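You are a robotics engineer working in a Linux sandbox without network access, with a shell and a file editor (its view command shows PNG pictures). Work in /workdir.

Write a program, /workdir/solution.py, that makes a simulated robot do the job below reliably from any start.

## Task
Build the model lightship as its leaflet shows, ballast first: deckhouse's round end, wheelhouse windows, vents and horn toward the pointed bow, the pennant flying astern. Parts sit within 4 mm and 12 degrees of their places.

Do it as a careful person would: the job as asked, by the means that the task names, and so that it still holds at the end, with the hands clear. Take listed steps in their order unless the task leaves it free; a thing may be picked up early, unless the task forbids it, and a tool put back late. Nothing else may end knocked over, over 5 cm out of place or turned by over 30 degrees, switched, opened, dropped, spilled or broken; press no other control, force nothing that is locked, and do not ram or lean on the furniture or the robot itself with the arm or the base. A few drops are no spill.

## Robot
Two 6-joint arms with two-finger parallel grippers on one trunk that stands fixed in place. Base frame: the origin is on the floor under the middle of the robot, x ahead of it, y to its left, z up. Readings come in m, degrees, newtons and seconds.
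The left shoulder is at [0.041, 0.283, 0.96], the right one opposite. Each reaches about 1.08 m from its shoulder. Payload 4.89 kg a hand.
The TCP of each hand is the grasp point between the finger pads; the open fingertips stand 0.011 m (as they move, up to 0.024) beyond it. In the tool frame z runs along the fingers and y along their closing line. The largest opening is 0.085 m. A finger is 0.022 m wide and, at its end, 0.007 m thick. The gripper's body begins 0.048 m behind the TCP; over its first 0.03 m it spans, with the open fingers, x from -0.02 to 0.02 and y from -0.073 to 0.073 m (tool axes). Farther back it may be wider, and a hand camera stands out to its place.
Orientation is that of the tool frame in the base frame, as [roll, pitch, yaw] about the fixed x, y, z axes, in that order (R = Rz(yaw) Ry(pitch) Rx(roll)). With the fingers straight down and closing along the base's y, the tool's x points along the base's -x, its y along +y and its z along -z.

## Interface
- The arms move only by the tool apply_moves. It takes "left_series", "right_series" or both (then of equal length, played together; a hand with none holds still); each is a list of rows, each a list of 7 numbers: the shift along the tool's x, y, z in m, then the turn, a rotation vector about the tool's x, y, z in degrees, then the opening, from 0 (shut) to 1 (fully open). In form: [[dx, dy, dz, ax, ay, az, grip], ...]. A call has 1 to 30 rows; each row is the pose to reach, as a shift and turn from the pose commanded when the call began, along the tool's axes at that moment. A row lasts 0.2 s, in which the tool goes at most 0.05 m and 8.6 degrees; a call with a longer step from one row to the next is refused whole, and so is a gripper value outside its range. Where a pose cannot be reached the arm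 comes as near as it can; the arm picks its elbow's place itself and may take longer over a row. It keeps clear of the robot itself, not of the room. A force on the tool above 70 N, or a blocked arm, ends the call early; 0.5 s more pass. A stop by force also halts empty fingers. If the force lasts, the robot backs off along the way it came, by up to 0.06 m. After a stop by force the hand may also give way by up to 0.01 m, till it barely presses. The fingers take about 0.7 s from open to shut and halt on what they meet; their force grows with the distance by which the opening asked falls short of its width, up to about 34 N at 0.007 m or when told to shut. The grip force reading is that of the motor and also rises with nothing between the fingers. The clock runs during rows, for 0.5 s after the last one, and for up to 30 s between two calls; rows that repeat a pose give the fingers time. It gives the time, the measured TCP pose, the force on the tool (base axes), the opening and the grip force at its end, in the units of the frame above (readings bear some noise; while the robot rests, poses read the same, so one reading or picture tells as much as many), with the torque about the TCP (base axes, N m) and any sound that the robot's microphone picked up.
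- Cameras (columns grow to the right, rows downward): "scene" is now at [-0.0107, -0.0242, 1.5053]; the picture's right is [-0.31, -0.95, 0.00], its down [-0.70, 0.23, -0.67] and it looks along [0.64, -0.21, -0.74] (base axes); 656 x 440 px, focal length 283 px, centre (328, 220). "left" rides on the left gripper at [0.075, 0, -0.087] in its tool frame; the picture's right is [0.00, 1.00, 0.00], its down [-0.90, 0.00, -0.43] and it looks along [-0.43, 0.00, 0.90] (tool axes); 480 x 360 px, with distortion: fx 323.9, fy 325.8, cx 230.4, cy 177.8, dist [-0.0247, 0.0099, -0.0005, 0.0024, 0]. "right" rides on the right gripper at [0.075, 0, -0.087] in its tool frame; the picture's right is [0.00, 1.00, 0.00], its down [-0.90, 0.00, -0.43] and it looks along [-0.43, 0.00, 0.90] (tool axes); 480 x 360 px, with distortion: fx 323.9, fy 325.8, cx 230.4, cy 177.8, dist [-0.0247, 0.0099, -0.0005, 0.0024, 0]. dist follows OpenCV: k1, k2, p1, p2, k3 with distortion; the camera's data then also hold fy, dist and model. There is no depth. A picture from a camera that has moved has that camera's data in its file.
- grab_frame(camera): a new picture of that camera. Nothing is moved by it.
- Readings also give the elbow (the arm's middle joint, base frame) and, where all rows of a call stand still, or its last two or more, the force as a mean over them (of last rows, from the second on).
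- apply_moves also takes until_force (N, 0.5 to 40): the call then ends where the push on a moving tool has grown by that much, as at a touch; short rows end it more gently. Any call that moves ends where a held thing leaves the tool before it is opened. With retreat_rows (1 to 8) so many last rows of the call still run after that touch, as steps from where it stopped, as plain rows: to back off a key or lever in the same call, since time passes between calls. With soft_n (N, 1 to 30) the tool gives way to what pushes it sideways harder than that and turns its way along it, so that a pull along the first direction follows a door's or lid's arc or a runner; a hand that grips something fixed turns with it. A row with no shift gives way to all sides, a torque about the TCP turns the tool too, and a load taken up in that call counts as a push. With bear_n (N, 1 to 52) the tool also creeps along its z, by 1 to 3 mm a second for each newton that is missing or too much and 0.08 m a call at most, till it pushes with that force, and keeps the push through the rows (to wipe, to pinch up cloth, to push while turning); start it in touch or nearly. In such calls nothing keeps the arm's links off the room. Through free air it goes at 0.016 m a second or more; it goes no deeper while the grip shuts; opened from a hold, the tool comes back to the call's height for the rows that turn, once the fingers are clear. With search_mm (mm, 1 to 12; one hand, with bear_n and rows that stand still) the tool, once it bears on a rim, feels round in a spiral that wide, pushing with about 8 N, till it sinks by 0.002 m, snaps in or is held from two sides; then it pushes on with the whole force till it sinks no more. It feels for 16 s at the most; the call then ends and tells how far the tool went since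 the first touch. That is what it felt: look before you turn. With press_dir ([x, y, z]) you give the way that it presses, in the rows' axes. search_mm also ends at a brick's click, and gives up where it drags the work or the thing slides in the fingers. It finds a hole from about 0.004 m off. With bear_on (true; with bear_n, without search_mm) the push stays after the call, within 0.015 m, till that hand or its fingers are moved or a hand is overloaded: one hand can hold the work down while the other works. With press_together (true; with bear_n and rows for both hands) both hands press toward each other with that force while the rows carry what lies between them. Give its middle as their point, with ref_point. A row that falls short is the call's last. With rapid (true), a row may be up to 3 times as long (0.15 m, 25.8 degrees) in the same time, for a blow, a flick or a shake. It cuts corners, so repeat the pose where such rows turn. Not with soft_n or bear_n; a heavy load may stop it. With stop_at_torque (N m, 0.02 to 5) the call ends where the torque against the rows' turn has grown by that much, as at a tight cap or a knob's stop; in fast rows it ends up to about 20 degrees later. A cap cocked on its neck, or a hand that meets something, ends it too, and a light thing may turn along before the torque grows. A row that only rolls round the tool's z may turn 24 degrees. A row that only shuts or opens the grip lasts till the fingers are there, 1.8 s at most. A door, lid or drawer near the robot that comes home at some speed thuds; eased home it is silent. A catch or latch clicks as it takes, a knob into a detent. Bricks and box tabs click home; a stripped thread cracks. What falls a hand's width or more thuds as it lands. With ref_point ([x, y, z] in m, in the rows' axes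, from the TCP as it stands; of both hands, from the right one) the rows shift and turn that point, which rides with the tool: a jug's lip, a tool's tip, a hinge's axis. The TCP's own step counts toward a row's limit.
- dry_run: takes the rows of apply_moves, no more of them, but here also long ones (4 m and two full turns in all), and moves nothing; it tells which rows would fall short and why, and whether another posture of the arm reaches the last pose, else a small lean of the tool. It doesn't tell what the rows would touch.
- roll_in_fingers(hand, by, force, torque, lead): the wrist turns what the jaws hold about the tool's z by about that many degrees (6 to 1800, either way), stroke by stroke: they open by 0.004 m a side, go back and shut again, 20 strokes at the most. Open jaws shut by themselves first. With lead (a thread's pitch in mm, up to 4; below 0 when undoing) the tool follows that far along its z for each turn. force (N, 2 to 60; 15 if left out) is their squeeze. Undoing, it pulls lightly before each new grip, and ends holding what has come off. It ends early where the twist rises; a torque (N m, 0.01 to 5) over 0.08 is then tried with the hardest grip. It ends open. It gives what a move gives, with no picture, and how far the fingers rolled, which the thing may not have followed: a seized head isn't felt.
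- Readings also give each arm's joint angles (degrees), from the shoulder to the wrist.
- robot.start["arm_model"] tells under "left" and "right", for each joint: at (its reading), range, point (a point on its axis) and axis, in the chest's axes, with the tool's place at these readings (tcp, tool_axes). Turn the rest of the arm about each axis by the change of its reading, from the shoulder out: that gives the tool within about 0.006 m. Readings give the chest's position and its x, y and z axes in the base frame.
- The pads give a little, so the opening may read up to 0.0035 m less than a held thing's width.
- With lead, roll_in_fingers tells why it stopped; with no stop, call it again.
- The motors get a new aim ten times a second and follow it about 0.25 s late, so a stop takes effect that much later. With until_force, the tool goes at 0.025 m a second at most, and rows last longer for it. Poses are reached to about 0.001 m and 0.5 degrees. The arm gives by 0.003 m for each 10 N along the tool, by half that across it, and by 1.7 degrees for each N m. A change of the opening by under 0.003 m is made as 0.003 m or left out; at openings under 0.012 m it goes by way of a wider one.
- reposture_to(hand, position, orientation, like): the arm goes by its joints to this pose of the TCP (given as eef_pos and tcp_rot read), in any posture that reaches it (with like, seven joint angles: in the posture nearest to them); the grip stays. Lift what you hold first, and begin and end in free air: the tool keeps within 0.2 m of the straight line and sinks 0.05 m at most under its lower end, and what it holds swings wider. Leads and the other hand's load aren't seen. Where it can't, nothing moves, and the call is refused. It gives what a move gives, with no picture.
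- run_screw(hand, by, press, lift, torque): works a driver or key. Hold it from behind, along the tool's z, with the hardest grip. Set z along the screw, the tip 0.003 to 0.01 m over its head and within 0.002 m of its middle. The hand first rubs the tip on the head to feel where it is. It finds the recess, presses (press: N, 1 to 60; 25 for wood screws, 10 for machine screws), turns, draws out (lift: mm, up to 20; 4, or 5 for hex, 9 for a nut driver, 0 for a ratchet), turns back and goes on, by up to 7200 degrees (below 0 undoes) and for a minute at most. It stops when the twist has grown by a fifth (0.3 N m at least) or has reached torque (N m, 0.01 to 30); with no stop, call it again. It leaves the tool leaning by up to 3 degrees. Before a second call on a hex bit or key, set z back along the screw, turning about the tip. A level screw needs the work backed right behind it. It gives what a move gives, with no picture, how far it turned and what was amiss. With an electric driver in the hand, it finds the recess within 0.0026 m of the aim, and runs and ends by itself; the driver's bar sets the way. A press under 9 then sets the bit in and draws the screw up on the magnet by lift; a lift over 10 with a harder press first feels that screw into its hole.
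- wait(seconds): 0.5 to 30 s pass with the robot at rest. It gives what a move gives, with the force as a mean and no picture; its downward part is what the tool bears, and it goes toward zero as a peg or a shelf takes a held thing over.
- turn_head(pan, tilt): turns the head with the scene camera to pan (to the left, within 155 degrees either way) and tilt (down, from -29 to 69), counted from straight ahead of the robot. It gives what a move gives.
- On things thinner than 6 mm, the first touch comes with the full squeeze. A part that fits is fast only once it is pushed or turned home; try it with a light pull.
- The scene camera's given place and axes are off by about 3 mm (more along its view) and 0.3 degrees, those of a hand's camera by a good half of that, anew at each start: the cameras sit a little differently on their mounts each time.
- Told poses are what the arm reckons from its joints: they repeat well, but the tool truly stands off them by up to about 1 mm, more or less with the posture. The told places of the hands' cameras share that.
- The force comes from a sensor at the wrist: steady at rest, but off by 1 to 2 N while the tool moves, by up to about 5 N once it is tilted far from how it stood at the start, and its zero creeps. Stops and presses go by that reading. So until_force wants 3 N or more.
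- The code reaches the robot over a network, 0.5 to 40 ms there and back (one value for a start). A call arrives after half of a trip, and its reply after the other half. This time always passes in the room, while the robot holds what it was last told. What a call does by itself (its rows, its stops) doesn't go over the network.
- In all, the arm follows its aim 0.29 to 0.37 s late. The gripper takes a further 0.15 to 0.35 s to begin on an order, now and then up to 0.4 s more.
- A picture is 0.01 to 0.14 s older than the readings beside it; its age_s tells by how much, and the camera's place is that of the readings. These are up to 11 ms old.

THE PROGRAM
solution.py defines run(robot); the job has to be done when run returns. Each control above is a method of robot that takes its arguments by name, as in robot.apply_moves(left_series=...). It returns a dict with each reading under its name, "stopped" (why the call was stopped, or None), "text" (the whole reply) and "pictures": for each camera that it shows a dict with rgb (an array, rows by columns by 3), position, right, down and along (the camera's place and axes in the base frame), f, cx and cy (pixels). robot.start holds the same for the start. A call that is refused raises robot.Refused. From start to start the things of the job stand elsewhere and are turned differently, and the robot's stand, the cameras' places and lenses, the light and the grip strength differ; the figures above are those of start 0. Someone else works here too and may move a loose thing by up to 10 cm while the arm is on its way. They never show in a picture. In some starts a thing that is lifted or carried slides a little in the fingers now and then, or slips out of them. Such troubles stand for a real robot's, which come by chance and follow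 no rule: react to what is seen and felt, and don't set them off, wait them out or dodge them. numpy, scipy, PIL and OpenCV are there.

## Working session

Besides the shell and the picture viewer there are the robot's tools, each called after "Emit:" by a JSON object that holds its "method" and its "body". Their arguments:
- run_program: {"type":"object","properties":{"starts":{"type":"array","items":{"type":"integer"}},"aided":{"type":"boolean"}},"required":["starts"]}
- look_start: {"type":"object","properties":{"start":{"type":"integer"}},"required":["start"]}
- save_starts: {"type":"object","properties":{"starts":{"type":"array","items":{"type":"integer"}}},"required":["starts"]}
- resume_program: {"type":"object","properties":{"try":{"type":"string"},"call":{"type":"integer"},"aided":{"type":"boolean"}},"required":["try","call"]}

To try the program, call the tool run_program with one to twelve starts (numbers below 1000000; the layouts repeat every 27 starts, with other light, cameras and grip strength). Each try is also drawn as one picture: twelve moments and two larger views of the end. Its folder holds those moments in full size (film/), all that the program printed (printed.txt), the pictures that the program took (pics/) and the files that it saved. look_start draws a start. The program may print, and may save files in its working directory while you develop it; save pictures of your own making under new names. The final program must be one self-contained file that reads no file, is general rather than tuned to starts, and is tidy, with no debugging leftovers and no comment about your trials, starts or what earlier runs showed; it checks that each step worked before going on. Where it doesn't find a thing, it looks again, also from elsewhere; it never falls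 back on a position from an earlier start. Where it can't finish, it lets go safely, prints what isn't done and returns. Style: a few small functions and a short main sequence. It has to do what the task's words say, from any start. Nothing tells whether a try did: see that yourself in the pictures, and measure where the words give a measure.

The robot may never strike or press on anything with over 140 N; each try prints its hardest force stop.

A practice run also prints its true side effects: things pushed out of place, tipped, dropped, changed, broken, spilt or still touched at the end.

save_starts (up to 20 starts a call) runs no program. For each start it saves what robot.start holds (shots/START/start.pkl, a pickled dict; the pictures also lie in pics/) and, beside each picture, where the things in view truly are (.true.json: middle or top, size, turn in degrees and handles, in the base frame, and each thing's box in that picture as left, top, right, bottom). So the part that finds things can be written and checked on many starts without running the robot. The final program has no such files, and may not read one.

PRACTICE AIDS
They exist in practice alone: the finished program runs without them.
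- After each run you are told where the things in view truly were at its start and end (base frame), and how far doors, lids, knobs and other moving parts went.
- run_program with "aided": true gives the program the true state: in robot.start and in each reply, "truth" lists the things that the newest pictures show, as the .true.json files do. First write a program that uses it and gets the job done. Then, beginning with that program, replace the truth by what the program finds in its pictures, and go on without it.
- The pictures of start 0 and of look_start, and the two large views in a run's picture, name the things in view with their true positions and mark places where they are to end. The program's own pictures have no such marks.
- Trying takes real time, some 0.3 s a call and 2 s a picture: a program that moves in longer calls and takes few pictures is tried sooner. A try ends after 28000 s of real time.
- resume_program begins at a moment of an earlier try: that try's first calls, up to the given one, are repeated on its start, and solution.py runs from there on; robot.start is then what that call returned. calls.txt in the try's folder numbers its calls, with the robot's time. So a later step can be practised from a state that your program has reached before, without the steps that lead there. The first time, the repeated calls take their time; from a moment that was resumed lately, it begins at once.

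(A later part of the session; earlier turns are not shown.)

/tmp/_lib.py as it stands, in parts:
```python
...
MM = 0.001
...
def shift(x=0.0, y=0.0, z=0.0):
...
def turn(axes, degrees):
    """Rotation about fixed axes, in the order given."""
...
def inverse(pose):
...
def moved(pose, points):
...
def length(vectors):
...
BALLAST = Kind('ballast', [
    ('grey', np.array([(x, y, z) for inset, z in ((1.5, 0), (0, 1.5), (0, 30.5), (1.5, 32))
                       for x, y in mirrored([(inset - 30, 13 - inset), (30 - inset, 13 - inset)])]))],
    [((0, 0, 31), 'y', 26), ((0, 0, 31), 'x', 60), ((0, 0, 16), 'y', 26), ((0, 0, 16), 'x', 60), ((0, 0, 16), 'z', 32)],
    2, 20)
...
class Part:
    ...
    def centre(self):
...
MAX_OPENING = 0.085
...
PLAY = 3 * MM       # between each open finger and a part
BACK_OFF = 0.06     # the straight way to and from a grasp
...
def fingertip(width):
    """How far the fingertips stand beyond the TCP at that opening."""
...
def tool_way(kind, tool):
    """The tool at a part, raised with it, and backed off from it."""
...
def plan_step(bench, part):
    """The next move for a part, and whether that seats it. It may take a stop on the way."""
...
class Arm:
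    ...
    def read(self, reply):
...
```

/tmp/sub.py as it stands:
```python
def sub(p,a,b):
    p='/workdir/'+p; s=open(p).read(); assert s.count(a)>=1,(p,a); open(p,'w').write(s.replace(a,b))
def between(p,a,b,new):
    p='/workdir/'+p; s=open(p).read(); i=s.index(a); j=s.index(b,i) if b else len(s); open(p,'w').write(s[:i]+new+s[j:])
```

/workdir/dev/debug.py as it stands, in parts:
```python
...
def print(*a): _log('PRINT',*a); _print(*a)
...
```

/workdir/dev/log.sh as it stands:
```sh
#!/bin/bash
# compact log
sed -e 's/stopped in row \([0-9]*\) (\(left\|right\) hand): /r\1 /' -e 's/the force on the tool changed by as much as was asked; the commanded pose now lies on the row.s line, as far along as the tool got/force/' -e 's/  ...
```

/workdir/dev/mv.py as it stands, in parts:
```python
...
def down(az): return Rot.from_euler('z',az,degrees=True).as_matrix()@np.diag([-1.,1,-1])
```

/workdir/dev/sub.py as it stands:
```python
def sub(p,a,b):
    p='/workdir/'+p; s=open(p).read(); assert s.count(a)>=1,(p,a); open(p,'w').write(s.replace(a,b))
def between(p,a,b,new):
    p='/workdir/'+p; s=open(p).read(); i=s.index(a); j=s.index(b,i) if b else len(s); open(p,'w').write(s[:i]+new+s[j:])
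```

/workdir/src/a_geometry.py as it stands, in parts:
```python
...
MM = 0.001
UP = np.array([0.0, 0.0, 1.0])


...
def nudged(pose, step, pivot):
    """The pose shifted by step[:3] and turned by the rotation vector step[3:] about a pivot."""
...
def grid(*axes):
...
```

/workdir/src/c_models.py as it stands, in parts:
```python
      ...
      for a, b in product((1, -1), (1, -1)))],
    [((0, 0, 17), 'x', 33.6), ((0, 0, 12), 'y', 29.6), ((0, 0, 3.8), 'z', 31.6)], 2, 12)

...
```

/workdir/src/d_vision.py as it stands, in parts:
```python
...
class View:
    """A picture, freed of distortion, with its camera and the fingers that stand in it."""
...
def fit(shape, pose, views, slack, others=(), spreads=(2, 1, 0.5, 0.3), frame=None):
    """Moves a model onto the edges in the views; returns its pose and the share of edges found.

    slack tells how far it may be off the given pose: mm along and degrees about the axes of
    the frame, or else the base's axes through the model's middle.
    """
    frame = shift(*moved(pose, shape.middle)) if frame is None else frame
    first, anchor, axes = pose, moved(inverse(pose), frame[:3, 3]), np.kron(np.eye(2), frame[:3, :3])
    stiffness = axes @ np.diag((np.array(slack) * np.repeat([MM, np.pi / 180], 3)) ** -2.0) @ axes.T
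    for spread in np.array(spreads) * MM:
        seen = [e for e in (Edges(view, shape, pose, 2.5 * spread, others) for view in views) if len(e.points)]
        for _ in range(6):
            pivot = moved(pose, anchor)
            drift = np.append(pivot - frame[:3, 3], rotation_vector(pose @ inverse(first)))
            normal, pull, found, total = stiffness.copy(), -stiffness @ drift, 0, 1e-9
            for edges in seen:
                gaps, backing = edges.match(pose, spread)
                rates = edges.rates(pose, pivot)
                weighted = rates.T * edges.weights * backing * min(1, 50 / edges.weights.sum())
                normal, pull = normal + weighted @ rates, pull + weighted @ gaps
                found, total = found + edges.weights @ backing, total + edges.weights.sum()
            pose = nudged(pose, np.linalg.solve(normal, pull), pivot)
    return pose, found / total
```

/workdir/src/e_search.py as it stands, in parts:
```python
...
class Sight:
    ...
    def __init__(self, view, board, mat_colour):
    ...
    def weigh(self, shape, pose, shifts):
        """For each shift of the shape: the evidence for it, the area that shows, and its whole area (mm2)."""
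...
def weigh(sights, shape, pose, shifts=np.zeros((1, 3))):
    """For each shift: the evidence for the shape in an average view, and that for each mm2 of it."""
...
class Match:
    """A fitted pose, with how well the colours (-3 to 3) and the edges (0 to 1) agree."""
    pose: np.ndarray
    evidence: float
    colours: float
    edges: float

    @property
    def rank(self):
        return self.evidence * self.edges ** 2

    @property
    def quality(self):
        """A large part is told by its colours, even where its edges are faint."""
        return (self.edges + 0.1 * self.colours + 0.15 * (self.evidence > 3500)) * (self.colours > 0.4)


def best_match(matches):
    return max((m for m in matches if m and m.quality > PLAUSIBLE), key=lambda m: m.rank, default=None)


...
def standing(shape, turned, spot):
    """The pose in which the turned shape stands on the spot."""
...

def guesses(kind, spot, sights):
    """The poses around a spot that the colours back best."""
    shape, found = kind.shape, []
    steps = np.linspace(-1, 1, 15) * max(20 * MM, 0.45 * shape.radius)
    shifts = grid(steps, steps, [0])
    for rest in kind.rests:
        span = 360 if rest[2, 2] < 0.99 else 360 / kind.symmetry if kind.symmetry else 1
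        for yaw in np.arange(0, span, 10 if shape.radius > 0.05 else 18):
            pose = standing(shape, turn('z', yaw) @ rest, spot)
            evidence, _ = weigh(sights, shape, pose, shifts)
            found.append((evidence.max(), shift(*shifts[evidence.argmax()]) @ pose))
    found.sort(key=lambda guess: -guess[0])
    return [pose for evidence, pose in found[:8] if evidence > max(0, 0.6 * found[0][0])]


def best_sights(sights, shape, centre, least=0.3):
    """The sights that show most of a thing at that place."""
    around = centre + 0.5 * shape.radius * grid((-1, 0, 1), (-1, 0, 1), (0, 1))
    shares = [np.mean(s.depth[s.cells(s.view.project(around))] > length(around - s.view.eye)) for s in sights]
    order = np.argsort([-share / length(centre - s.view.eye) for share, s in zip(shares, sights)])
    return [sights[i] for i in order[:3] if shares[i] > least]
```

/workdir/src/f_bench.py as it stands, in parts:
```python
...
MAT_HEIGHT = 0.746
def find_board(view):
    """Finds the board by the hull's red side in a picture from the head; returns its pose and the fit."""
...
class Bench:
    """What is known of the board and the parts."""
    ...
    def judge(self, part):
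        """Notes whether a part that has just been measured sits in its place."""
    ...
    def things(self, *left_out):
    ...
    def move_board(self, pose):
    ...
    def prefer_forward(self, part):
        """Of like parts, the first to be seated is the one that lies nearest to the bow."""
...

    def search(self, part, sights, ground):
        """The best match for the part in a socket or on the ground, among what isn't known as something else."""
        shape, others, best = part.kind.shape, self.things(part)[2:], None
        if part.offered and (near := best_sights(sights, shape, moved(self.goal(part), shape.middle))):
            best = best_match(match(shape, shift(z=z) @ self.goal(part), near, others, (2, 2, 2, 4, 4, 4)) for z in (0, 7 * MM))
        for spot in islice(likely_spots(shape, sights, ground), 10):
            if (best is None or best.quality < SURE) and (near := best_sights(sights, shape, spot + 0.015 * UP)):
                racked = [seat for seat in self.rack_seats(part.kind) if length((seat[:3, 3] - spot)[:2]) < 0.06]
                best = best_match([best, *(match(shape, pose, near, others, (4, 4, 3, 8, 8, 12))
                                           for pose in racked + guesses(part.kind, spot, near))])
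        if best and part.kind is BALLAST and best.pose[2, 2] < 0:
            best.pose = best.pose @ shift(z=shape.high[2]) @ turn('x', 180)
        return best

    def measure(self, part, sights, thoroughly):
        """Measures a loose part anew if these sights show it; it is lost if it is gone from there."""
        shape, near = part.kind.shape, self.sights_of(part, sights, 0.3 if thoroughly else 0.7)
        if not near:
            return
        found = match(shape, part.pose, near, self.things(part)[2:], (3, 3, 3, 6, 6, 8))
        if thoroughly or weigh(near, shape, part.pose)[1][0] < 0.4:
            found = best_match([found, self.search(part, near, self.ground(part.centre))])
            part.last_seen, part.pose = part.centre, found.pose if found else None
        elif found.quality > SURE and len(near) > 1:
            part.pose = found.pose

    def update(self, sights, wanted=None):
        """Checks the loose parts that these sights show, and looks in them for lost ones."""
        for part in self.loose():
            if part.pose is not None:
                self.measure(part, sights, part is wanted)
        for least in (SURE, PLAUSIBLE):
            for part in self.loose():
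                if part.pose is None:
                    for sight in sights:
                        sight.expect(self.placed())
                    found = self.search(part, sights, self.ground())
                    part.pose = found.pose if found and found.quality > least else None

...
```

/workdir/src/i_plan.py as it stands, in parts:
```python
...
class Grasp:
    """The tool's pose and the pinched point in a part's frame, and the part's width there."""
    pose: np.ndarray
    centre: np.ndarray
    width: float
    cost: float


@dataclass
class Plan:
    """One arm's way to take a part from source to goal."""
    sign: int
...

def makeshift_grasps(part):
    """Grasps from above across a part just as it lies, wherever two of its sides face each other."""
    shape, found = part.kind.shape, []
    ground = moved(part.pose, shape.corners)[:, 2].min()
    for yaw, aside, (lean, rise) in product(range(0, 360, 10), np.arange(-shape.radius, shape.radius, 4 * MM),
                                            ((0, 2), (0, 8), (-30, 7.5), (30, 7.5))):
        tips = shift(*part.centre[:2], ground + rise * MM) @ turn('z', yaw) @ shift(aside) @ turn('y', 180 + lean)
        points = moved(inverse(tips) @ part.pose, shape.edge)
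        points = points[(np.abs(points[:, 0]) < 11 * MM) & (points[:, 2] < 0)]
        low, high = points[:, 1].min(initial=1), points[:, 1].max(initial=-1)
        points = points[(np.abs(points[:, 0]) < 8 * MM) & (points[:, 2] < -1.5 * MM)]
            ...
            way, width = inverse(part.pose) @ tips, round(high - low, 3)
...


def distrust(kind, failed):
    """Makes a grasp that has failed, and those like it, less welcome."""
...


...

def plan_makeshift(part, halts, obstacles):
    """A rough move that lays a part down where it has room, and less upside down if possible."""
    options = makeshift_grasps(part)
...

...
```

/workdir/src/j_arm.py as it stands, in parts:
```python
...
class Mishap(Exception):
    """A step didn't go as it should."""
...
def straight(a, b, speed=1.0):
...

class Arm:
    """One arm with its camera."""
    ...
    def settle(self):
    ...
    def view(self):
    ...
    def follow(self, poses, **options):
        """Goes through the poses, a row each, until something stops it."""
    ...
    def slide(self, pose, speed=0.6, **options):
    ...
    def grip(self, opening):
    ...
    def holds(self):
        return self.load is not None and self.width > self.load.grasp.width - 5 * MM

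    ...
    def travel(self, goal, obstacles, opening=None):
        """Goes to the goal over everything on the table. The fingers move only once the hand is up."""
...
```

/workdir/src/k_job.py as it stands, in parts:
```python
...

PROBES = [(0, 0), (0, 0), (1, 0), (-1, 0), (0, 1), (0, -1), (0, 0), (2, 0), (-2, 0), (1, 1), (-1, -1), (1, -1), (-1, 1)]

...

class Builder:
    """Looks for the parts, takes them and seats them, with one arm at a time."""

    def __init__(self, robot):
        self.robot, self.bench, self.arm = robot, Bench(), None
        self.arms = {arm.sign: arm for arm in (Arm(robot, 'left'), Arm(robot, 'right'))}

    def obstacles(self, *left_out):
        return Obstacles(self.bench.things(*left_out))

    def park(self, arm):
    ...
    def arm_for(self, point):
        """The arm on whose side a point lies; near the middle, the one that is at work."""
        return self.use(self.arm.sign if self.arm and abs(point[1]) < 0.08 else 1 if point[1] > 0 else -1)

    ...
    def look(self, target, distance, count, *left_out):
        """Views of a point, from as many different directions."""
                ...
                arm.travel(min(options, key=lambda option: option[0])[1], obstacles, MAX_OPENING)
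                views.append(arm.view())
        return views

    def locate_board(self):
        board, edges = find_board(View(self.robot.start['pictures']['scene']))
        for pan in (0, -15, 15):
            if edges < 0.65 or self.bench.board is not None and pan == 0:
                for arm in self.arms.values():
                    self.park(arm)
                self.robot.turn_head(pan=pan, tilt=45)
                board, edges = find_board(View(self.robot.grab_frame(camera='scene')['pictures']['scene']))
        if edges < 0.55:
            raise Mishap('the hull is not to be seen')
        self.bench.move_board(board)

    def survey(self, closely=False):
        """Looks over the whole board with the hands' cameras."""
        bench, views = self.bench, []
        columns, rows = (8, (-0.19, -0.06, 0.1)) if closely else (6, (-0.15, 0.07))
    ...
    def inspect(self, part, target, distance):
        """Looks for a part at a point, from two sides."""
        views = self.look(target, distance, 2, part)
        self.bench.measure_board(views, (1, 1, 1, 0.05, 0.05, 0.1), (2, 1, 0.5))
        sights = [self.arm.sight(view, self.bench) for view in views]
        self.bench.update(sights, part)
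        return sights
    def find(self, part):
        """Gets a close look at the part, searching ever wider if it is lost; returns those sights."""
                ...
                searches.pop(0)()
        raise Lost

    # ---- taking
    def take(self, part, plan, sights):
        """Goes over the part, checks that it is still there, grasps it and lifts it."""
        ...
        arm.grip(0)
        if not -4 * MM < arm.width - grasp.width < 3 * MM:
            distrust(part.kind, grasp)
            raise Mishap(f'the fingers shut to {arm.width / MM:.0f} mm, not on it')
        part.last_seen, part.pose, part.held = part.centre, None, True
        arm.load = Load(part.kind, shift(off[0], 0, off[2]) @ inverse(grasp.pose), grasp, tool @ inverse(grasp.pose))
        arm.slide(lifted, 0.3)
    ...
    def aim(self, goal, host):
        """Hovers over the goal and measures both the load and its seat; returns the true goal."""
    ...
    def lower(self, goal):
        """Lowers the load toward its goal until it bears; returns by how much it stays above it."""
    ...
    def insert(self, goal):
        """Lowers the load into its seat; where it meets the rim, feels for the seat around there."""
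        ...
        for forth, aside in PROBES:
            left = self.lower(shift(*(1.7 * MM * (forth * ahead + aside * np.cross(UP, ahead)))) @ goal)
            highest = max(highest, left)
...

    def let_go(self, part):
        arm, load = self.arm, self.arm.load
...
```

View /tmp/m.png

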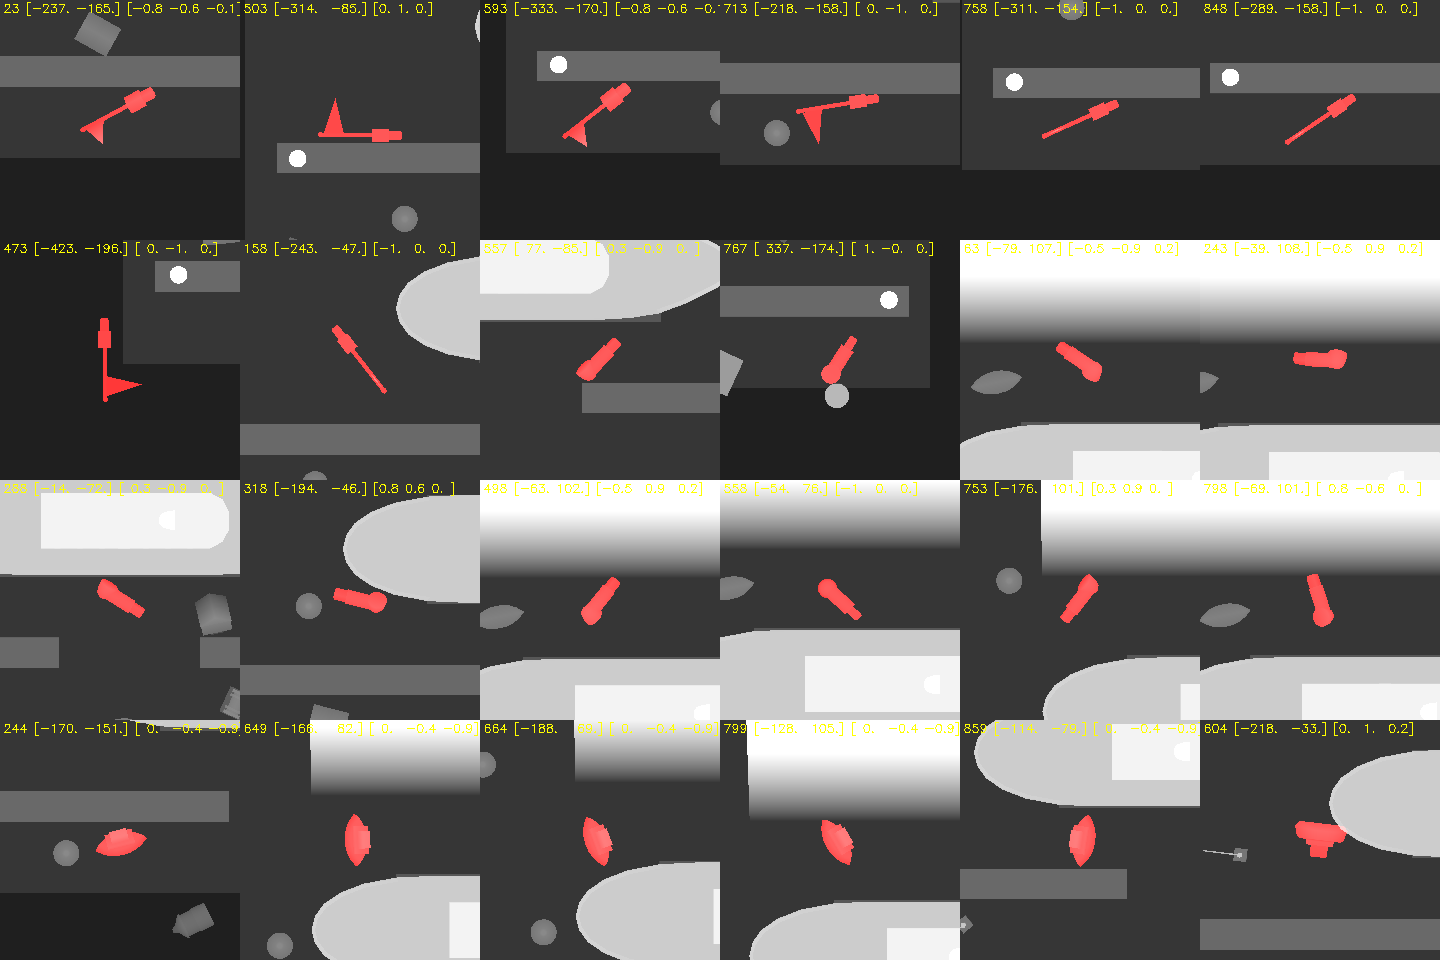

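```bash
cd /workdir && export OMP_NUM_THREADS=1 && pkill -f mcsource; cat > /tmp/e.py <<'E'
exec(open('/workdir/dev/sub.py').read())
P='src/i_plan.py'
s=open(P).read(); a=s.index('def makeshift_grasps'); b=s.index('def distrust')
s=s[:a]+'''def rough_grasps(part):
    """Grasps from above across a part just as it lies; the best have their two contacts opposite."""
    shape, found = part.kind.shape, []
    ground = moved(part.pose, shape.corners)[:, 2].min()
    for yaw, aside, (lean, rise) in product(range(0, 360, 10), np.arange(-shape.radius, shape.radius, 4 * MM),
                                            ((0, 2), (0, 8), (-20, 6), (20, 6), (-40, 9), (40, 9))):
        tips = shift(*part.centre[:2], ground + rise * MM) @ turn('z', yaw) @ shift(aside) @ turn('y', 180 + lean)
        points = moved(inverse(tips) @ part.pose, shape.edge)
        points = points[(np.abs(points[:, 0]) < 11 * MM) & (points[:, 2] < -MM)]
        low, high = points[:, 1].min(initial=1), points[:, 1].max(initial=-1)
        one, other = (points[(np.abs(points[:, 1] - side) < 0.4 * MM) & (np.abs(points[:, 0]) < 10 * MM)]
                      for side in (low, high))
        if len(one) and len(other) and 3 * MM < high - low < MAX_OPENING - 2 * PLAY:
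            way, width, pinch = inverse(part.pose) @ tips, round(high - low, 3), (one.mean(0) + other.mean(0)) / 2
            skew = length((one[:, None] - other)[..., ::2]).min() / width
            cost = 10 * skew + 100 * (width + length(moved(way, pinch) - shape.centre_of_mass))
            if abs(pinch[0]) < 7 * MM and pinch[2] < -2 * MM:
                pose = way @ shift(0, pinch[1], -fingertip(width))
                found.append(Grasp(pose, moved(way, pinch), width, cost, rough=True))
    return found


'''+s[b:]
s=s.replace('makeshift_grasps','rough_grasps').replace('plan_makeshift','plan_rough_move').replace('A rough move that','A move that')
s=s.replace('''    """The tool's pose and the pinched point in a part's frame, and the part's width there."""
    pose: np.ndarray
    centre: np.ndarray
    width: float
    cost: float
''','''    """The tool's pose and the pinched point in a part's frame, and the part's width there.

    rough: whether the part may turn as the fingers shut, so that it can only be laid down.
    """
    pose: np.ndarray
    centre: np.ndarray
    width: float
    cost: float
    rough: bool = False
''')
open(P,'w').write(s)
sub('dev/mcsource.py','makeshift_grasps','rough_grasps')
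sub('src/c_models.py',"[((0, 0, 17), 'x', 33.6), ((0, 0, 12), 'y', 29.6), ((0, 0, 3.8), 'z', 31.6)]","[((0, 0, 17), 'x', 33.6), ((0, 0, 12), 'y', 29.6), ((0, 0, 12.5), 'x', 33.6), ((0, 0, 3.8), 'z', 31.6)]")
E
python3 /tmp/e.py; (python3 dev/mcsource.py 2 3 4 > /tmp/s0.txt &); timeout 570 python3 dev/mcsource.py 8 10 11; cat /tmp/s0.txt
```

```text
pennant 1748 22 23:r4g0=w23c7 68:r4g38=w14c2 98:r4g50=w14c2 158:r3g29=w27c4 248:r3g10=w27c4 293:r4g50=w14c2 323:r4g19=w16c4 338:r5g23=w15c4 443:r4g50=w16c4 473:r2g41=w28c6 503:r1g1=w10c5 518:r5g0=w17c5 563:r5g24=w17c5 593:r4g1=w5c3 623:r4g0=w29c4 653:r2g1=w12c2 698:r5g33=w16c4 713:r2g0=w6c5 758:r3g1=w4c3 773:r4g6=w16c4 788:r4g30=w15c3 848:r3g0=w19c5 55s
skylight 3840 13 145:r1g30=w32c5 205:r1g35=w31c4 220:r1g0=w31c5 295:r1g1=w32c5 385:r2g1=w38c5 415:r3g7=w37c5 445:r1g35=w31c4 505:r3g1=w32c5 700:r1g0=w34c6 790:r5g0=w38c5 820:r3g0=w36c5 850:r1g33=w44c5 880:r1g1=w32c5 128s
mast 1418 5 146:r1g2=w13c6 236:r1g5=w13c6 341:r1g5=w12c2 551:r1g1=w12c4 566:r1g4=w12c4 307s
cowl vent 8968 7 227:r4g5=w49c6 407:r2g1=w8c5 512:r8g2=w19c3 557:r3g2=w38c7 767:r4g1=w31c9 842:r8g0=w19c3 887:r2g0=w36c4 120s
cowl vent 8968 16 48:r5g0=w31c7 63:r8g0=NONE 138:r5g1=w36c6 168:r1g1=w15c8 243:r7g8=NONE 288:r3g2=w45c6 318:r6g12=w46c7 498:r7g1=NONE 558:r1g7=NONE 693:r1g1=w14c3 708:r8g12=w35c5 738:r5g0=w39c5 753:r2g1=w31c9 798:r5g0=NONE 813:r4g0=w21c7 888:r1g0=w14c3 166s
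lifeboat 2880 23 19:r2g12=w26c4 124:r2g1=w45c5 154:r2g0=w25c5 199:r1g0=w21c4 214:r1g2=w29c5 244:r2g6=w26c4 259:r1g1=w38c6 364:r2g2=w19c3 439:r1g1=w37c6 469:r3g16=w41c5 514:r2g15=w19c3 529:r1g22=w27c6 544:r2g1=w30c6 559:r2g14=w19c3 574:r2g21=w19c4 604:r1g29=w28c5 619:r1g1=w35c4 649:r2g17=w24c5 664:r2g30=w19c3 739:r2g14=w19c5 754:r1g1=w27c5 799:r2g1=w19c4 859:r2g2=w23c10 137s
```

```bash
cd /workdir; pgrep -fa python3 | head; sed -n 1,85p src/i_plan.py; sed -n '/^def stops/,$p' src/i_plan.py
```

```text
# ---------------------------------------------------------------- choosing a grasp

@dataclass
class Grasp:
    """The tool's pose and the pinched point in a part's frame, and the part's width there.

    rough: whether the part may turn as the fingers shut, so that it can only be laid down.
    """
    pose: np.ndarray
    centre: np.ndarray
    width: float
    cost: float
    rough: bool = False


@dataclass
class Plan:
    """One arm's way to take a part from source to goal."""
    sign: int
    grasp: Grasp
    source: np.ndarray
    goal: np.ndarray
    cost: float


@cache
def grasps(kind):
    """The ways to hold a part without touching it but with the pads."""
    shape, found = kind.shape, []
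    foot = shape.corners[shape.corners[:, 2] < shape.low[2] + 0.1 * MM] + 5 * MM * UP
    for rank, (centre, axis, width) in enumerate(kind.grips):
        centre, width = np.array(centre) * MM, width * MM
        spins = range(0, 180, 15) if axis == 'r' and kind.symmetry else [90 * (axis == 'x')]
        for spin, lean, flip in product(spins, range(0, 360, 15), (0, 180)):
            way = shift(*centre) @ turn('xz', (90 * (axis == 'z'), spin)) @ turn('zy', (flip, lean))
            for (depth, shallow), aside in product(((13, 0), (8, 0.6), (5, 2), (3, 5)), (0, -4, 4, -7, 7)):
                pose = way @ shift(aside * MM, 0, depth * MM - fingertip(width))
                if gap_to_boxes(moved(inverse(pose), shape.skin), hand_boxes(width + 2 * MM, PLAY), MM) > 0:
                    eye = moved(pose, HAND_EYE)
                    blind = kind.rolls and np.all(shape.cast(eye, unit(foot - eye))[0] < length(foot - eye) - 3 * MM)
                    found.append(Grasp(pose, centre, width, 0.8 * min(rank, 3) + shallow + 0.04 * aside ** 2 + 5 * blind))
    return found


def rough_grasps(part):
    """Grasps from above across a part just as it lies; the best have their two contacts opposite."""
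    shape, found = part.kind.shape, []
    ground = moved(part.pose, shape.corners)[:, 2].min()
    for yaw, aside, (lean, rise) in product(range(0, 360, 10), np.arange(-shape.radius, shape.radius, 4 * MM),
                                            ((0, 2), (0, 8), (-20, 6), (20, 6), (-40, 9), (40, 9))):
        tips = shift(*part.centre[:2], ground + rise * MM) @ turn('z', yaw) @ shift(aside) @ turn('y', 180 + lean)
        points = moved(inverse(tips) @ part.pose, shape.edge)
        points = points[(np.abs(points[:, 0]) < 11 * MM) & (points[:, 2] < -MM)]
        low, high = points[:, 1].min(initial=1), points[:, 1].max(initial=-1)
        one, other = (points[(np.abs(points[:, 1] - side) < 0.4 * MM) & (np.abs(points[:, 0]) < 10 * MM)]
                      for side in (low, high))
        if len(one) and len(other) and 3 * MM < high - low < MAX_OPENING - 2 * PLAY:
            way, width, pinch = inverse(part.pose) @ tips, round(high - low, 3), (one.mean(0) + other.mean(0)) / 2
            skew = length((one[:, None] - other)[..., ::2]).min() / width
            cost = 10 * skew + 100 * (width + length(moved(way, pinch) - shape.centre_of_mass))
            if abs(pinch[0]) < 7 * MM and pinch[2] < -2 * MM:
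                pose = way @ shift(0, pinch[1], -fingertip(width))
                found.append(Grasp(pose, moved(way, pinch), width, cost, rough=True))
    return found


def distrust(kind, failed):
    """Makes a grasp that has failed, and those like it, less welcome."""
    for grasp in grasps(kind):
        if grasp.width == failed.width and angle(grasp.pose[:3, 2], failed.pose[:3, 2]) < 20:
            grasp.cost *= 1.3
    failed.cost += 0.5


def look_alikes(kind, pose):
    """The poses in which the part looks as it does in this one."""
    return np.array([pose @ turn('z', a) for a in range(0, 360, 360 // kind.symmetry if kind.symmetry else 15)])


def awkwardness(tools):
    """A cost for tool poses: of leaning, of rolling the fingers, and of having the camera underneath."""
    lean, roll = angle(tools[..., :3, 2], -UP), np.abs(tools[..., 2, 1])
    cost = (lean / 35) ** 2 + 6 * roll ** 2 + 0.6 * np.maximum(-tools[..., 2, 0], 0)
    return np.where((lean < 80) & (roll < 0.8), cost, np.inf)

def stops(bench, part, obstacles):
    """Where a part can be left to take it anew: in a free socket of the racks, or on the mat."""
    kind, others = part.kind, Obstacles(bench.placed(part) + bench.fixtures()[3:])
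    rests = [] if kind in (HORN, MAST) else [np.eye(4)]
    if part.pose[2, 2] < -0.3:
        rests += [rest for rest in kind.rests[1:] if rest[2, 2] > -0.3]
    elif part.pose[2, 2] < 0.9:
        rests.append(tipped(part.pose[2, :3]))
    on_mat = [standing(kind.shape, turn('z', yaw) @ rest, spot)
              for spot in free_spots(bench, obstacles) for rest in rests for yaw in range(0, 360, 45)]
    return [pose for pose in bench.rack_seats(kind) + on_mat if others.gap(moved(pose, kind.shape.skin), 0.01) > 4 * MM]


def plan_detour(source, goal, halts):
    """The first of three moves that lead to the goal, or else any move that sets the part more upright."""
    lasts = [halt for halt in halts if plan_move(goal, halt, 12)]
    firsts = [(halt, plan) for halt in halts if (plan := plan_move(source, halt, 22))]
    firsts.sort(key=lambda first: first[1].cost - 20 * first[0].poses[0, 2, 2])
    for halt, plan in firsts:
        if any(plan_move(halt, last, 17) for last in lasts):
            return plan
    return next((plan for _, plan in firsts if length((plan.goal - plan.source)[:3, 3]) > 0.05), None)


def plan_rough_move(part, halts, obstacles):
    """A move that lays a part down where it has room, and less upside down if possible."""
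    options = rough_grasps(part)
    source = Station(part.kind, part.pose, obstacles, options)
    plans = [plan_move(source, Station(part.kind, shift(z=6 * MM) @ halt.poses[0], obstacles, options), 30)
             for halt in halts if halt.poses[0, 2, 2] < 0.9 or part.pose[2, 2] > 0.9]
    return min(filter(None, plans), key=lambda plan: plan.cost - 20 * plan.goal[2, 2], default=None)


def plan_step(bench, part):
    """The next move for a part, and whether that seats it. It may take a stop on the way."""
    obstacles = Obstacles(bench.things(part))
    source, goal = (Station(part.kind, pose, obstacles) for pose in (part.pose, bench.goal(part)))
    direct = best = plan_move(source, goal, 14)
    limit = direct.cost - 2 if direct else 20
    halts = [Station(part.kind, pose, obstacles) for pose in stops(bench, part, obstacles)] if limit > 6 else []
    for halt in halts:
        first = plan_move(source, halt, limit)
        second = first and plan_move(goal, halt, limit)
        if second:
            best, limit = first, max(first.cost, second.cost) - 1
    best = best or plan_detour(source, goal, halts) or plan_rough_move(part, halts, obstacles)
    return best, direct is not None and best is direct
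```

```bash
cd /workdir && export OMP_NUM_THREADS=1 && for d in runs/01[1-4]*; do dev/log.sh $(basename $d) 140 2>/dev/null | awk -v d=$d '/PLAN/{if(f){print "   ->",$0; f=0}; plan=$0} /stop:.*left the tool|slipped out/{print d, plan; print "      ",substr($0,1,60); f=1}'; done; grep -n "" runs/014_start139/calls.txt | sed -n '238,244p' | cut -c1-250
```

```text
runs/013_start108 [248 418 891 v53] PLAN cowl vent R cost 0.8 (grasp 0.0 w15) lean 0,0 tilt 0 from [252.56 -179.24 24.55] 0s
       [256 432 917 v54] stop: r5 the held thing left the tool; the
   -> [271 452 949 v58] PLAN cowl vent R cost 0.8 (grasp 0.0 w15) lean 1,0 tilt 1 from [250.18 -175.97 24.92] 0s
runs/013_start108 [472 772 1642 v98] PLAN lifeboat R cost 1.0 (grasp 0.6 w21) lean 2,0 tilt 2 from [-9.15 -177.89 15.36] 0s
       [480 788 1674 v99] stop: r9 the held thing left the tool; th
   -> [495 808 1715 v103] PLAN lifeboat L cost 9.0 (grasp 3.9 w49) lean 32,45 tilt 77 from [-1.76 -195.1 7.74] STOP at [-10. -175. 12.] tilt 0 7s
runs/013_start111 [201 329 658 v49] PLAN wheelhouse R cost 0.8 (grasp 0.0 w40) lean 15,15 tilt 0 from [367.19 -73.07 24.74] 1s
       [210 350 702 v50] stop: r9 the held thing left the tool; the
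   -> [225 371 739 v54] PLAN wheelhouse R cost 7.9 (grasp 3.1 w40) lean 39,45 tilt 84 from [321.24 -30.18 17.08] 0s
runs/014_start125 [75 135 224 v19] PLAN deckhouse R cost 0.4 (grasp 0.0 w50) lean 0,0 tilt 0 from [323. 86.9 15.2] 2s
       [83 152 246 v20] stop: r5 the held thing left the tool; the 
   -> [98 174 273 v24] PLAN deckhouse R cost 0.4 (grasp 0.0 w50) lean 0,0 tilt 0 from [324.8 98.1 15.4] 0s
runs/014_start130 [295 551 935 v66] PLAN fog horn L cost 12.3 (grasp 4.4 w28) lean 15,75 tilt 88 from [-10.4 -176.1 7.1] 14s
       [304 585 981 v67] stop: r5 the held thing left the tool; the
   -> [319 604 1016 v71] PLAN fog horn R cost 4.3 (grasp 3.6 w28) lean 6,6 tilt 92 from [9.1 -173.7 7. ] STOP at [-0.1 -176.8 7.3] tilt 92 9s
runs/014_start139 [232 410 669 v52] PLAN lifeboat R cost 4.5 (grasp 1.2 w21) lean 31,30 tilt 1 from [-54.9 -173.1 15.6] 2s
       [240 426 693 v53] stop: r4 the held thing left the tool; the
runs/014_start140 [346 608 958 v78] PLAN pennant L cost 2.8 (grasp 1.2 w12) lean 0,0 tilt 0 from [-305.2 -45.9 39.6] 0s
       [354 622 983 v79] stop: r7 the held thing left the tool; the
   -> [369 642 1014 v83] PLAN pennant L cost 2.8 (grasp 1.2 w12) lean 0,0 tilt 0 from [-277.5 -25.6 39.8] 0s
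238:238 423.1 s apply_moves
239:239 424.8 s apply_moves
240:240 425.9 s apply_moves
241:241 427.0 s wait
242:242 428.2 s apply_moves
243:243 429.6 s apply_moves
244:244 431.6 s apply_moves
```

```bash
cd /workdir && dev/log.sh 014_start130 130 | awk '/PLAN ballast/{f=1} /PLAN deckh/{f=0} f' | head -30; dev/log.sh 014_start139 130 | awk '/\[150 .*PLAN/{f=1} /PLAN lifeb/{f=0} f' | head -28; grep -h -B3 "taken w" runs/014*/log.txt | grep -o "PLAN [a-z ]*[LR] cost.* w[0-9]*)\|taken w.*" | paste - - | awk '{print $2,$(NF-2),$NF}' | sort | awk '{k=$1" "$2; a[k]=a[k]" "$3} END{for(k in a) print k,a[k]}' | sort
```

```text
[46 89 150 v13] PLAN ballast R cost 2.4 (grasp 0.6 w26) lean 13,0 tilt 13 from [-263.9 -211.9 15. ] 1s
[51 106 168 v14] pregrasp q1.14 e0.72 [0.2 0.5 -0.5]mm [1.5 0.7 0.1]d
[55 113 178 v14] taken w26.5
[61 120 188 v16] load mid [-0.2 -0.4 0.1] rot [2. 0.4 -0.9] e0.67/0.69
[61 120 188 v16] board e0.77 [-1.7 0.3 -0.8]mm [0.2 -0.1 -0.1]d
[63 124 198 v16] MISS [-0.3 -0.5 20.2]mm [-0.2 0. -0. ]d
[66 126 203 v17] load mid [-0.3 -0.1 1.3] rot [1.4 -0.1 0.4] e0.65/0.70
[68 130 216 v17] MISS [-0. -0.3 19.4]mm [-0.2 0.1 -0.1]d
[71 133 224 v18] load mid [-0.4 -0.5 -0.1] rot [2.2 -0. 0.1] e0.75/0.77
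[73 136 236 v18] MISS [1.1 -0.1 20.3]mm [0.2 -0.2 0.3]d
[76 139 242 v19] load mid [0. -0.5 -0.1] rot [2.1 -0. 0.3] e0.80/0.82
[78 142 249 v19] MISS [-1.2 -0.3 19.3]mm [-0.2 -0. -0.2]d
[81 145 255 v20] load mid [-0. -0.1 -0.1] rot [0.4 -0.2 0.1] e0.83/0.83
[83 149 261 v20] MISS [-0.7 -0.2 20.5]mm [0.2 0.2 -0.2]d
[86 151 267 v21] load mid [0.3 -0.1 -0. ] rot [0.1 0.1 0. ] e0.82/0.82
[88 157 280 v21] lower [-0.6 -1.4 0.8]mm [-0.3 0.3 0.1]d
[92 161 289 v22] seated ballast [0.2 -0.2 0.1]mm [0.4 -0. 0. ]d e0.80
[98 170 297 v24] board e0.70 [0. 1.2 -0.6]mm [-0. -0. 0.1]d
[98 170 300 v24] search deckhouse q1.25 c2.7 e0.83 at [412.2 30.1 15.3] tilt 0
[98 170 305 v24] lost: ['pennant']
[150 283 437 v35] PLAN cowl vent L cost 1.8 (grasp 0.8 w18) lean 14,15 tilt 1 from [-300.7 -120.4 32.7] 0s
[153 290 443 v36] pregrasp q0.99 e0.85 [0.5 0.5 0. ]mm [0.6 -0.2 -0.6]d
[157 296 452 v36] taken w17.6
[164 307 466 v38] load mid [-0.8 0. -0.1] rot [-3. 0.6 -0.3] e0.58/0.59
[164 307 466 v38] host e0.83 [-0.5 0.7 -0.3]mm [0. -0.1 0.1]d
[167 313 481 v38] stop: r8 force [-0.1, 0.3, 0.5] | 
[167 313 481 v38] MISS [0.3 0.7 10. ]mm [0.4 0. 0. ]d
[170 316 485 v39] load mid [-0.3 0.1 -0.1] rot [-2.2 0. 0.5] e0.66/0.66
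[173 322 505 v39] stop: r7 force [0.0, -1.0, 1.9] | 
[173 322 505 v39] MISS [0.4 0.3 10. ]mm [-0.1 -0.3 -0.1]d
[176 324 511 v40] load mid [-0.8 -0.1 -0.2] rot [-1.4 -1.1 1. ] e0.71/0.71
[178 328 520 v40] MISS [0.4 0.8 10.8]mm [0.1 -0.1 0.2]d
[181 330 525 v41] load mid [0.2 0.1 -0.1] rot [-0.6 -0.3 0.9] e0.75/0.75
[184 336 539 v41] stop: r6 force [-0.4, 0.0, 1.1] | 
[184 336 539 v41] MISS [0.7 0.1 9.5]mm [0.1 -0.3 0.1]d
[187 339 544 v42] load mid [-0.3 -0. -0. ] rot [-0.5 0.4 0.8] e0.74/0.74
[190 345 558 v42] stop: r7 force [0.0, -0.4, 0.1] | 
[190 345 558 v42] MISS [0.3 0.4 9.9]mm [0.4 0. 0.1]d
[193 347 562 v43] load mid [-0.5 -0. -0.2] rot [-0.4 -0.8 0.9] e0.75/0.75
[196 354 578 v43] lower [-0.1 0.4 0.2]mm [0.4 0.1 0.4]d
[200 358 586 v44] seated cowl vent [-0. -0.3 -0.5]mm [0.7 0.1 -3.4]d e0.88
[206 367 596 v46] board e0.83 [-0.3 0.2 -0.5]mm [-0. 0. 0.]d
[206 367 597 v46] search cowl vent q1.07 c2.6 e0.81 at [-24.9 -95. 24.7] tilt 1
[206 367 597 v46] PLAN cowl vent R cost 1.2 (grasp 0.8 w18) lean 1,0 tilt 1 from [-24.9 -95. 24.7] 0s
[210 378 612 v47] pregrasp q1.10 e0.83 [0.3 0.1 0.2]mm [-0.1 0.9 -0.1]d
[214 385 622 v47] taken w17.6
[220 393 636 v49] load mid [0.1 -0.1 0.1] rot [-0.3 0.8 0.2] e0.78/0.79
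[220 393 636 v49] host e0.80 [-0.4 -0.8 0.2]mm [0.1 -0. -1.4]d
ballast w26)  w25.9 w25.9 w26.0 w26.0 w26.5
ballast w60)  w60.1
cowl w13)  w12.0
cowl w15)  w14.3 w14.3 w14.4 w14.4 w14.4 w14.4 w14.4 w14.5 w14.5 w14.7
cowl w18)  w17.6 w17.6 w17.6
deckhouse w50)  w49.9 w49.9 w49.9 w50.0 w50.0 w50.0 w50.2
fog w12)  w11.9 w12.0 w12.0 w12.2 w12.2
fog w18)  w17.2 w17.3
fog w28)  w27.9 w28.4 w28.5 w28.5 w28.6 w28.6 w28.9
funnel w22)  w22.0 w22.1 w22.1 w22.1 w22.1
lantern w24)  w23.0 w23.6 w23.6 w23.7 w23.7 w23.7 w23.8 w23.8
lifeboat w21)  w19.5 w19.5 w19.8 w19.9 w20.0 w20.1
lifeboat w49)  w47.5 w47.7 w48.0 w48.0
mast w16)  w15.5 w15.5 w15.6 w15.6 w15.7 w15.7 w15.7 w15.7
pennant w12)  w11.9 w12.0 w12.2 w12.2 w12.2
skylight w30)  w30.0 w30.0 w30.1 w30.1
wheelhouse w36)  w35.8
wheelhouse w40)  w39.6 w40.0 w40.0 w40.0 w40.1
windlass w17)  w16.0 w16.0
windlass w24)  w24.0 w24.1
```

```bash
cd /workdir && export OMP_NUM_THREADS=1 && cat > /tmp/e.py <<'E'
exec(open('/workdir/dev/sub.py').read())
def cut(P,a,b,new):
    s=open(P).read(); i=s.index(a); j=s.index(b,i) if b else len(s); open(P,'w').write(s[:i]+new+s[j:])
P='src/j_arm.py'
cut(P,'@dataclass\nclass Load','class Arm:','''# How a load may have moved in the fingers: mm along and degrees about the tool's axes,
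# and by how much better its edges must fit for that to be believed.
SLIDES = [((0, 0, 0, 0, 0, 0), 0), ((-2.5, 0, 0, 0, 0, 0), 0.03), ((2.5, 0, 0, 0, 0, 0), 0.05),
          ((0, 0, 2.5, 0, 0, 0), 0.04), ((0, 0, 5, 0, 0, 0), 0.04), ((0, 0, 8, 0, 0, 0), 0.05),
          *(((0, 0, 0, roll, swing, 0), 0.05) for roll, swing in ((6, 0), (-6, 0), (0, 7), (0, -7)))]


@dataclass
class Load:
    """What a hand holds: its pose in the tool's frame, and where it was taken."""
    part: Part
    pose: np.ndarray
    grasp: Grasp
    source: np.ndarray

    @property
    def kind(self):
        return self.part.kind

    def fitted(self, slide, views):
        """The fit after such a slide. One camera can hardly tell distances, so it gets little slack."""
        pinch, roll = moved(self.pose, self.grasp.centre), 2 if self.kind.rolls else 0.7
        slack = (0.2, 0.3, 1, roll, 0.6, 0.7) if slide[2] else (0.5, 0.3, 0.15, roll, 0.6, 0.7)
        start = nudged(self.pose, MM_AND_DEGREES * slide, pinch)
        return fit(self.kind.shape, start, views, slack, spreads=(1, 0.6, 0.3), frame=shift(*pinch))

    def measure(self, views):
        """Measures how the part sits in the fingers."""
        for _ in range(3):
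            fits = [self.fitted(slide, views) for slide, _ in SLIDES]
            best = np.argmax([edges - doubt for (_, edges), (_, doubt) in zip(fits, SLIDES)])
            if fits[best][1] < 0.4:
                raise Mishap('it is askew in the fingers')
            self.pose = fits[best][0]
            if best == 0:
                break


''')
sub(P,"return self.load is not None and self.width > self.load.grasp.width - 5 * MM","return self.load is not None and self.width > max(MM, self.load.grasp.width - 5 * MM)")
sub('src/a_geometry.py',"UP = np.array([0.0, 0.0, 1.0])\n","MM_AND_DEGREES = np.repeat([MM, np.pi / 180], 3)\nUP = np.array([0.0, 0.0, 1.0])\n")
sub('src/d_vision.py',"(np.array(slack) * np.repeat([MM, np.pi / 180], 3))","(MM_AND_DEGREES * slack)")

P='src/e_search.py'
cut(P,'def guesses','def best_sights','''def guesses(kind, spot, sights, ground, leaning):
    """The poses around a spot that the colours back best: lying flat, or perhaps leaning on something."""
    shape, reach = kind.shape, max(20 * MM, 0.45 * kind.shape.radius)
    nearby = ground[length((ground - spot)[:, :2]) < reach]
    levels, counts = np.unique(np.round((nearby[:, 2] - spot[2]) / (2 * MM)) * 2 * MM, return_counts=True)
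    steps = np.linspace(-reach, reach, 15)
    shifts = grid(steps, steps, levels[counts.argsort()[-2:]])

    def tried(turned):
        pose = standing(shape, turned, spot)
        evidence, _ = weigh(sights, shape, pose, shifts)
        return Match(shift(*shifts[evidence.argmax()]) @ pose, evidence.max())

    found = []
    for rest in kind.rests:
        span = 360 if rest[2, 2] < 0.99 else 360 / kind.symmetry if kind.symmetry else 1
        found += [tried(turn('z', yaw) @ rest) for yaw in np.arange(0, span, 10 if shape.radius > 0.05 else 18)]
    found = sorted(found, key=Match.rank)[-8:]
    for degrees, axis in product((24, -24, 12, -12, 6, -6) if leaning else (), 'xyz'):
        found = [max(guess, tried(turn(axis, degrees) @ guess.pose), key=Match.rank) for guess in found]
    least = 0.6 * max(0, *(guess.evidence for guess in found))
    return [guess.pose for guess in found if guess.evidence > least]


''')
sub(P,"""    colours: float
    edges: float

    @property
    def rank(self):""","""    colours: float = 0.0
    edges: float = 1.0

    def rank(self):""")
sub(P,"key=lambda m: m.rank, default=None)","key=Match.rank, default=None)")
P='src/f_bench.py'
sub(P,"def search(self, part, sights, ground):","def search(self, part, sights, ground, leaning=False):")
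sub(P,"racked + guesses(part.kind, spot, near))])","racked + guesses(part.kind, spot, near, ground, leaning))])")
sub(P,"self.search(part, near, self.ground(part.centre))])","self.search(part, near, self.ground(part.centre), thoroughly)])")
sub(P,"found = self.search(part, sights, self.ground())","found = self.search(part, sights, self.ground(), part is wanted)")

P='src/k_job.py'
cut(P,'PROBES =','class Builder','''# Where to feel for a seat whose rim a load has met, in steps ahead and aside.
PROBES = [(0, 0), (0, 0), (1, 0), (-1, 0), (0, 1), (0, -1), (0, 0), (2, 0), (-2, 0), (1, 1), (-1, -1), (1, -1), (-1, 1)]
PROBE_STEP = 1.7 * MM


class Stuck(Exception):
    """The job can't go on."""


''')
sub(P,"""                views.append(arm.view())
        return views
""","""                views.append(arm.view())
        return views
""")
sub(P,"""        views = self.look(target, distance, 2, part)
""","""        views = self.look(target, distance, 2, part)
        if not views:
            raise Mishap('there is no place to look at it from')
""")
sub(P,"        raise Lost\n","        raise Stuck(f'the {part.kind.name} is not to be found')\n")
sub(P,"""        if not -4 * MM < arm.width - grasp.width < 3 * MM:
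""","""        if grasp.rough:
            grasp.width = arm.width
        if not max(MM, grasp.width - 4 * MM) < arm.width < grasp.width + 3 * MM:
""")
sub(P,"Load(part.kind, shift","Load(part, shift")
sub(P,"1.7 * MM * (forth","PROBE_STEP * (forth")
cut(P,'    def let_go(self, part):',None,'''    def let_go(self):
        arm, load = self.arm, self.arm.load
        load.part.pose, load.part.held, arm.load = arm.pose @ load.pose, False, None
        arm.grip(load.grasp.width + 2 * PLAY)
        arm.slide(arm.pose @ shift(z=-BACK_OFF), 0.4)

    def lay_down(self, pose):
        """Leaves the load where that takes no precision."""
        arm = self.arm
        arm.travel(tool_way(arm.load.kind, pose @ inverse(arm.load.pose))[1], self.obstacles())
        self.lower(pose)
        self.let_go()

    def stand(self, pose, host=None):
        """Leaves the load upright, in a socket or on the mat."""
        self.insert(self.aim(pose, host))
        self.let_go()

    def check_seat(self, part, views):
        """Measures a part that should sit in its place, and notes whether it does."""
        goal, play = self.bench.goal(part), 0.3 if len(views) == 1 else 1
        part.pose, edges = fit(part.kind.shape, goal, views, (play, play, 3, 1, 1, 2), self.bench.things(part)[2:])
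        return edges > 0.55 and self.bench.judge(part)

    def recover(self):
        """Frees the hand after a mishap. A load goes back to where it was taken, or else straight down."""
        arm = self.arm
        arm.settle()
        if arm.holds():
            with suppress(Mishap, self.robot.Refused):
                arm.slide(shift(z=0.02) @ arm.pose, 0.3)
                self.lay_down(arm.load.source)
        if arm.holds():
            arm.follow(straight(arm.pose, shift(z=MAT_HEIGHT - arm.pose[2, 3]) @ arm.pose, 0.1), until_force=4)
        if arm.load:
            part, arm.load = arm.load.part, None
            part.last_seen, part.held = arm.pose[:3, 3] * (1, 1, 0) + MAT_HEIGHT * UP, False
        arm.grip(max(arm.opening, arm.width + 2 * PLAY))
        arm.follow(straight(arm.pose, shift(z=0.04) @ arm.pose, 0.4))

    # ---- steps

    def advance(self, part):
        """Finds the part and moves it once: to its place, or to where it can be taken better."""
        sights = self.find(part)
        if self.bench.judge(part):
            return
        plan, final = plan_step(self.bench, part)
        if plan is None:
            raise Mishap('there is no way to grasp it')
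        self.take(part, plan, sights)
        if final:
            part.offered = True
            self.stand(plan.goal, part.host)
            if not self.check_seat(part, [self.arm.view()]):
                self.check_seat(part, self.look(part.centre, 0.2, 2, part))
        elif plan.grasp.rough or plan.goal[2, 2] < 0.9:
            self.lay_down(plan.goal)
        else:
            self.stand(plan.goal)

    def seat(self, part):
        for _ in range(5):
            self.advance(part)
            if part.seated:
                return
        raise Mishap('it is still not in its place')

    def review(self):
        """Looks over the model, and notes any part that is no longer where it was left."""
        bench = self.bench
        for x in (-0.15, 0, 0.15):
            views = self.look(moved(bench.board, np.array([x, 0, 0.13])), 0.26, 2, *bench.parts)
            for part in bench.parts:
                if part.kind is not BALLAST and abs(moved(inverse(bench.board), part.centre)[0] - x) < 0.075:
                    pose, edges = fit(part.kind.shape, part.pose, views, (1, 1, 1, 2, 2, 2), bench.things(part)[2:])
                    part.seated = edges > 0.45 and length((pose - part.pose)[:3, 3]) < 4 * MM

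    def stand_clear(self):
        for arm in self.arms.values():
            self.park(arm)

    def attempt(self, name, step, *arguments):
        """Does a step, freeing the hand and beginning it anew after each mishap."""
        for _ in range(10):
            try:
                return step(*arguments)
            except (Mishap, self.robot.Refused) as mishap:
                print(f'{name}: {mishap}')
                with suppress(Mishap, self.robot.Refused):
                    self.recover()
        raise Stuck(f'too many mishaps with the {name}')

    def build(self):
        for part in self.bench.parts:
            if not part.seated:
                self.bench.prefer_forward(part)
                self.attempt(part.kind.name, self.seat, part)


def run(robot):
    builder = Builder(robot)
    try:
        builder.attempt('board', builder.locate_board)
        builder.attempt('survey', builder.survey)
        builder.build()
        builder.attempt('review', builder.review)
        builder.build()
    except Stuck as reason:
        print(f'Giving up: {reason}.')
    with suppress(Stuck):
        builder.attempt('parking', builder.stand_clear)
    left = [part.kind.name for part in builder.bench.parts if not part.seated]
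    print(f'Not in place: {", ".join(left)}.' if left else 'The lightship is built.')
''')
cut(P,'    def __init__(self, robot):','    def obstacles','''    def __init__(self, robot):
        self.robot, self.bench = robot, Bench()
        self.arms = {arm.sign: arm for arm in (Arm(robot, 'left'), Arm(robot, 'right'))}
        self.arm = self.arms[1]

''')
sub(P,"self.arm.sign if self.arm and abs(point[1])","self.arm.sign if abs(point[1])")
cut(P,'    def locate_board','    def survey','''    def locate_board(self):
        """Finds the board with the head's camera, with the arms out of its way."""
        self.stand_clear()
        found = []
        for pan in (0, -15, 15):
            self.robot.turn_head(pan=pan, tilt=45)
            found.append(find_board(View(self.robot.grab_frame(camera='scene')['pictures']['scene'])))
            board, edges = max(found, key=lambda result: result[1])
            if edges > 0.65:
                break
        if edges < 0.5:
            raise Mishap('the hull is not to be seen')
        self.bench.move_board(board)

''')
E
python3 /tmp/e.py && ./build.sh debug; grep -h "turn_head" runs/01[0-4]*/calls.txt | wc -l; cat start0/pics/000_scene.json | head -c 900; grep -n "turn_head" dev/*.py
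```

```text
built
4
{"position": [-0.0107, -0.0242, 1.5053], "right": [-0.3061, -0.952, 0.0], "down": [-0.7042, 0.2264, -0.6729], "along": [0.6406, -0.206, -0.7397], "f": 282.9, "cx": 328.0, "cy": 220.0, "age_s": 0.048}dev/collect.py:21:    robot.turn_head(pan=0,tilt=45); f=robot.grab_frame(camera='scene'); out.append(dict(tag='scene',side='scene',pic=f['pictures']['scene'],truth=f['truth']))
```

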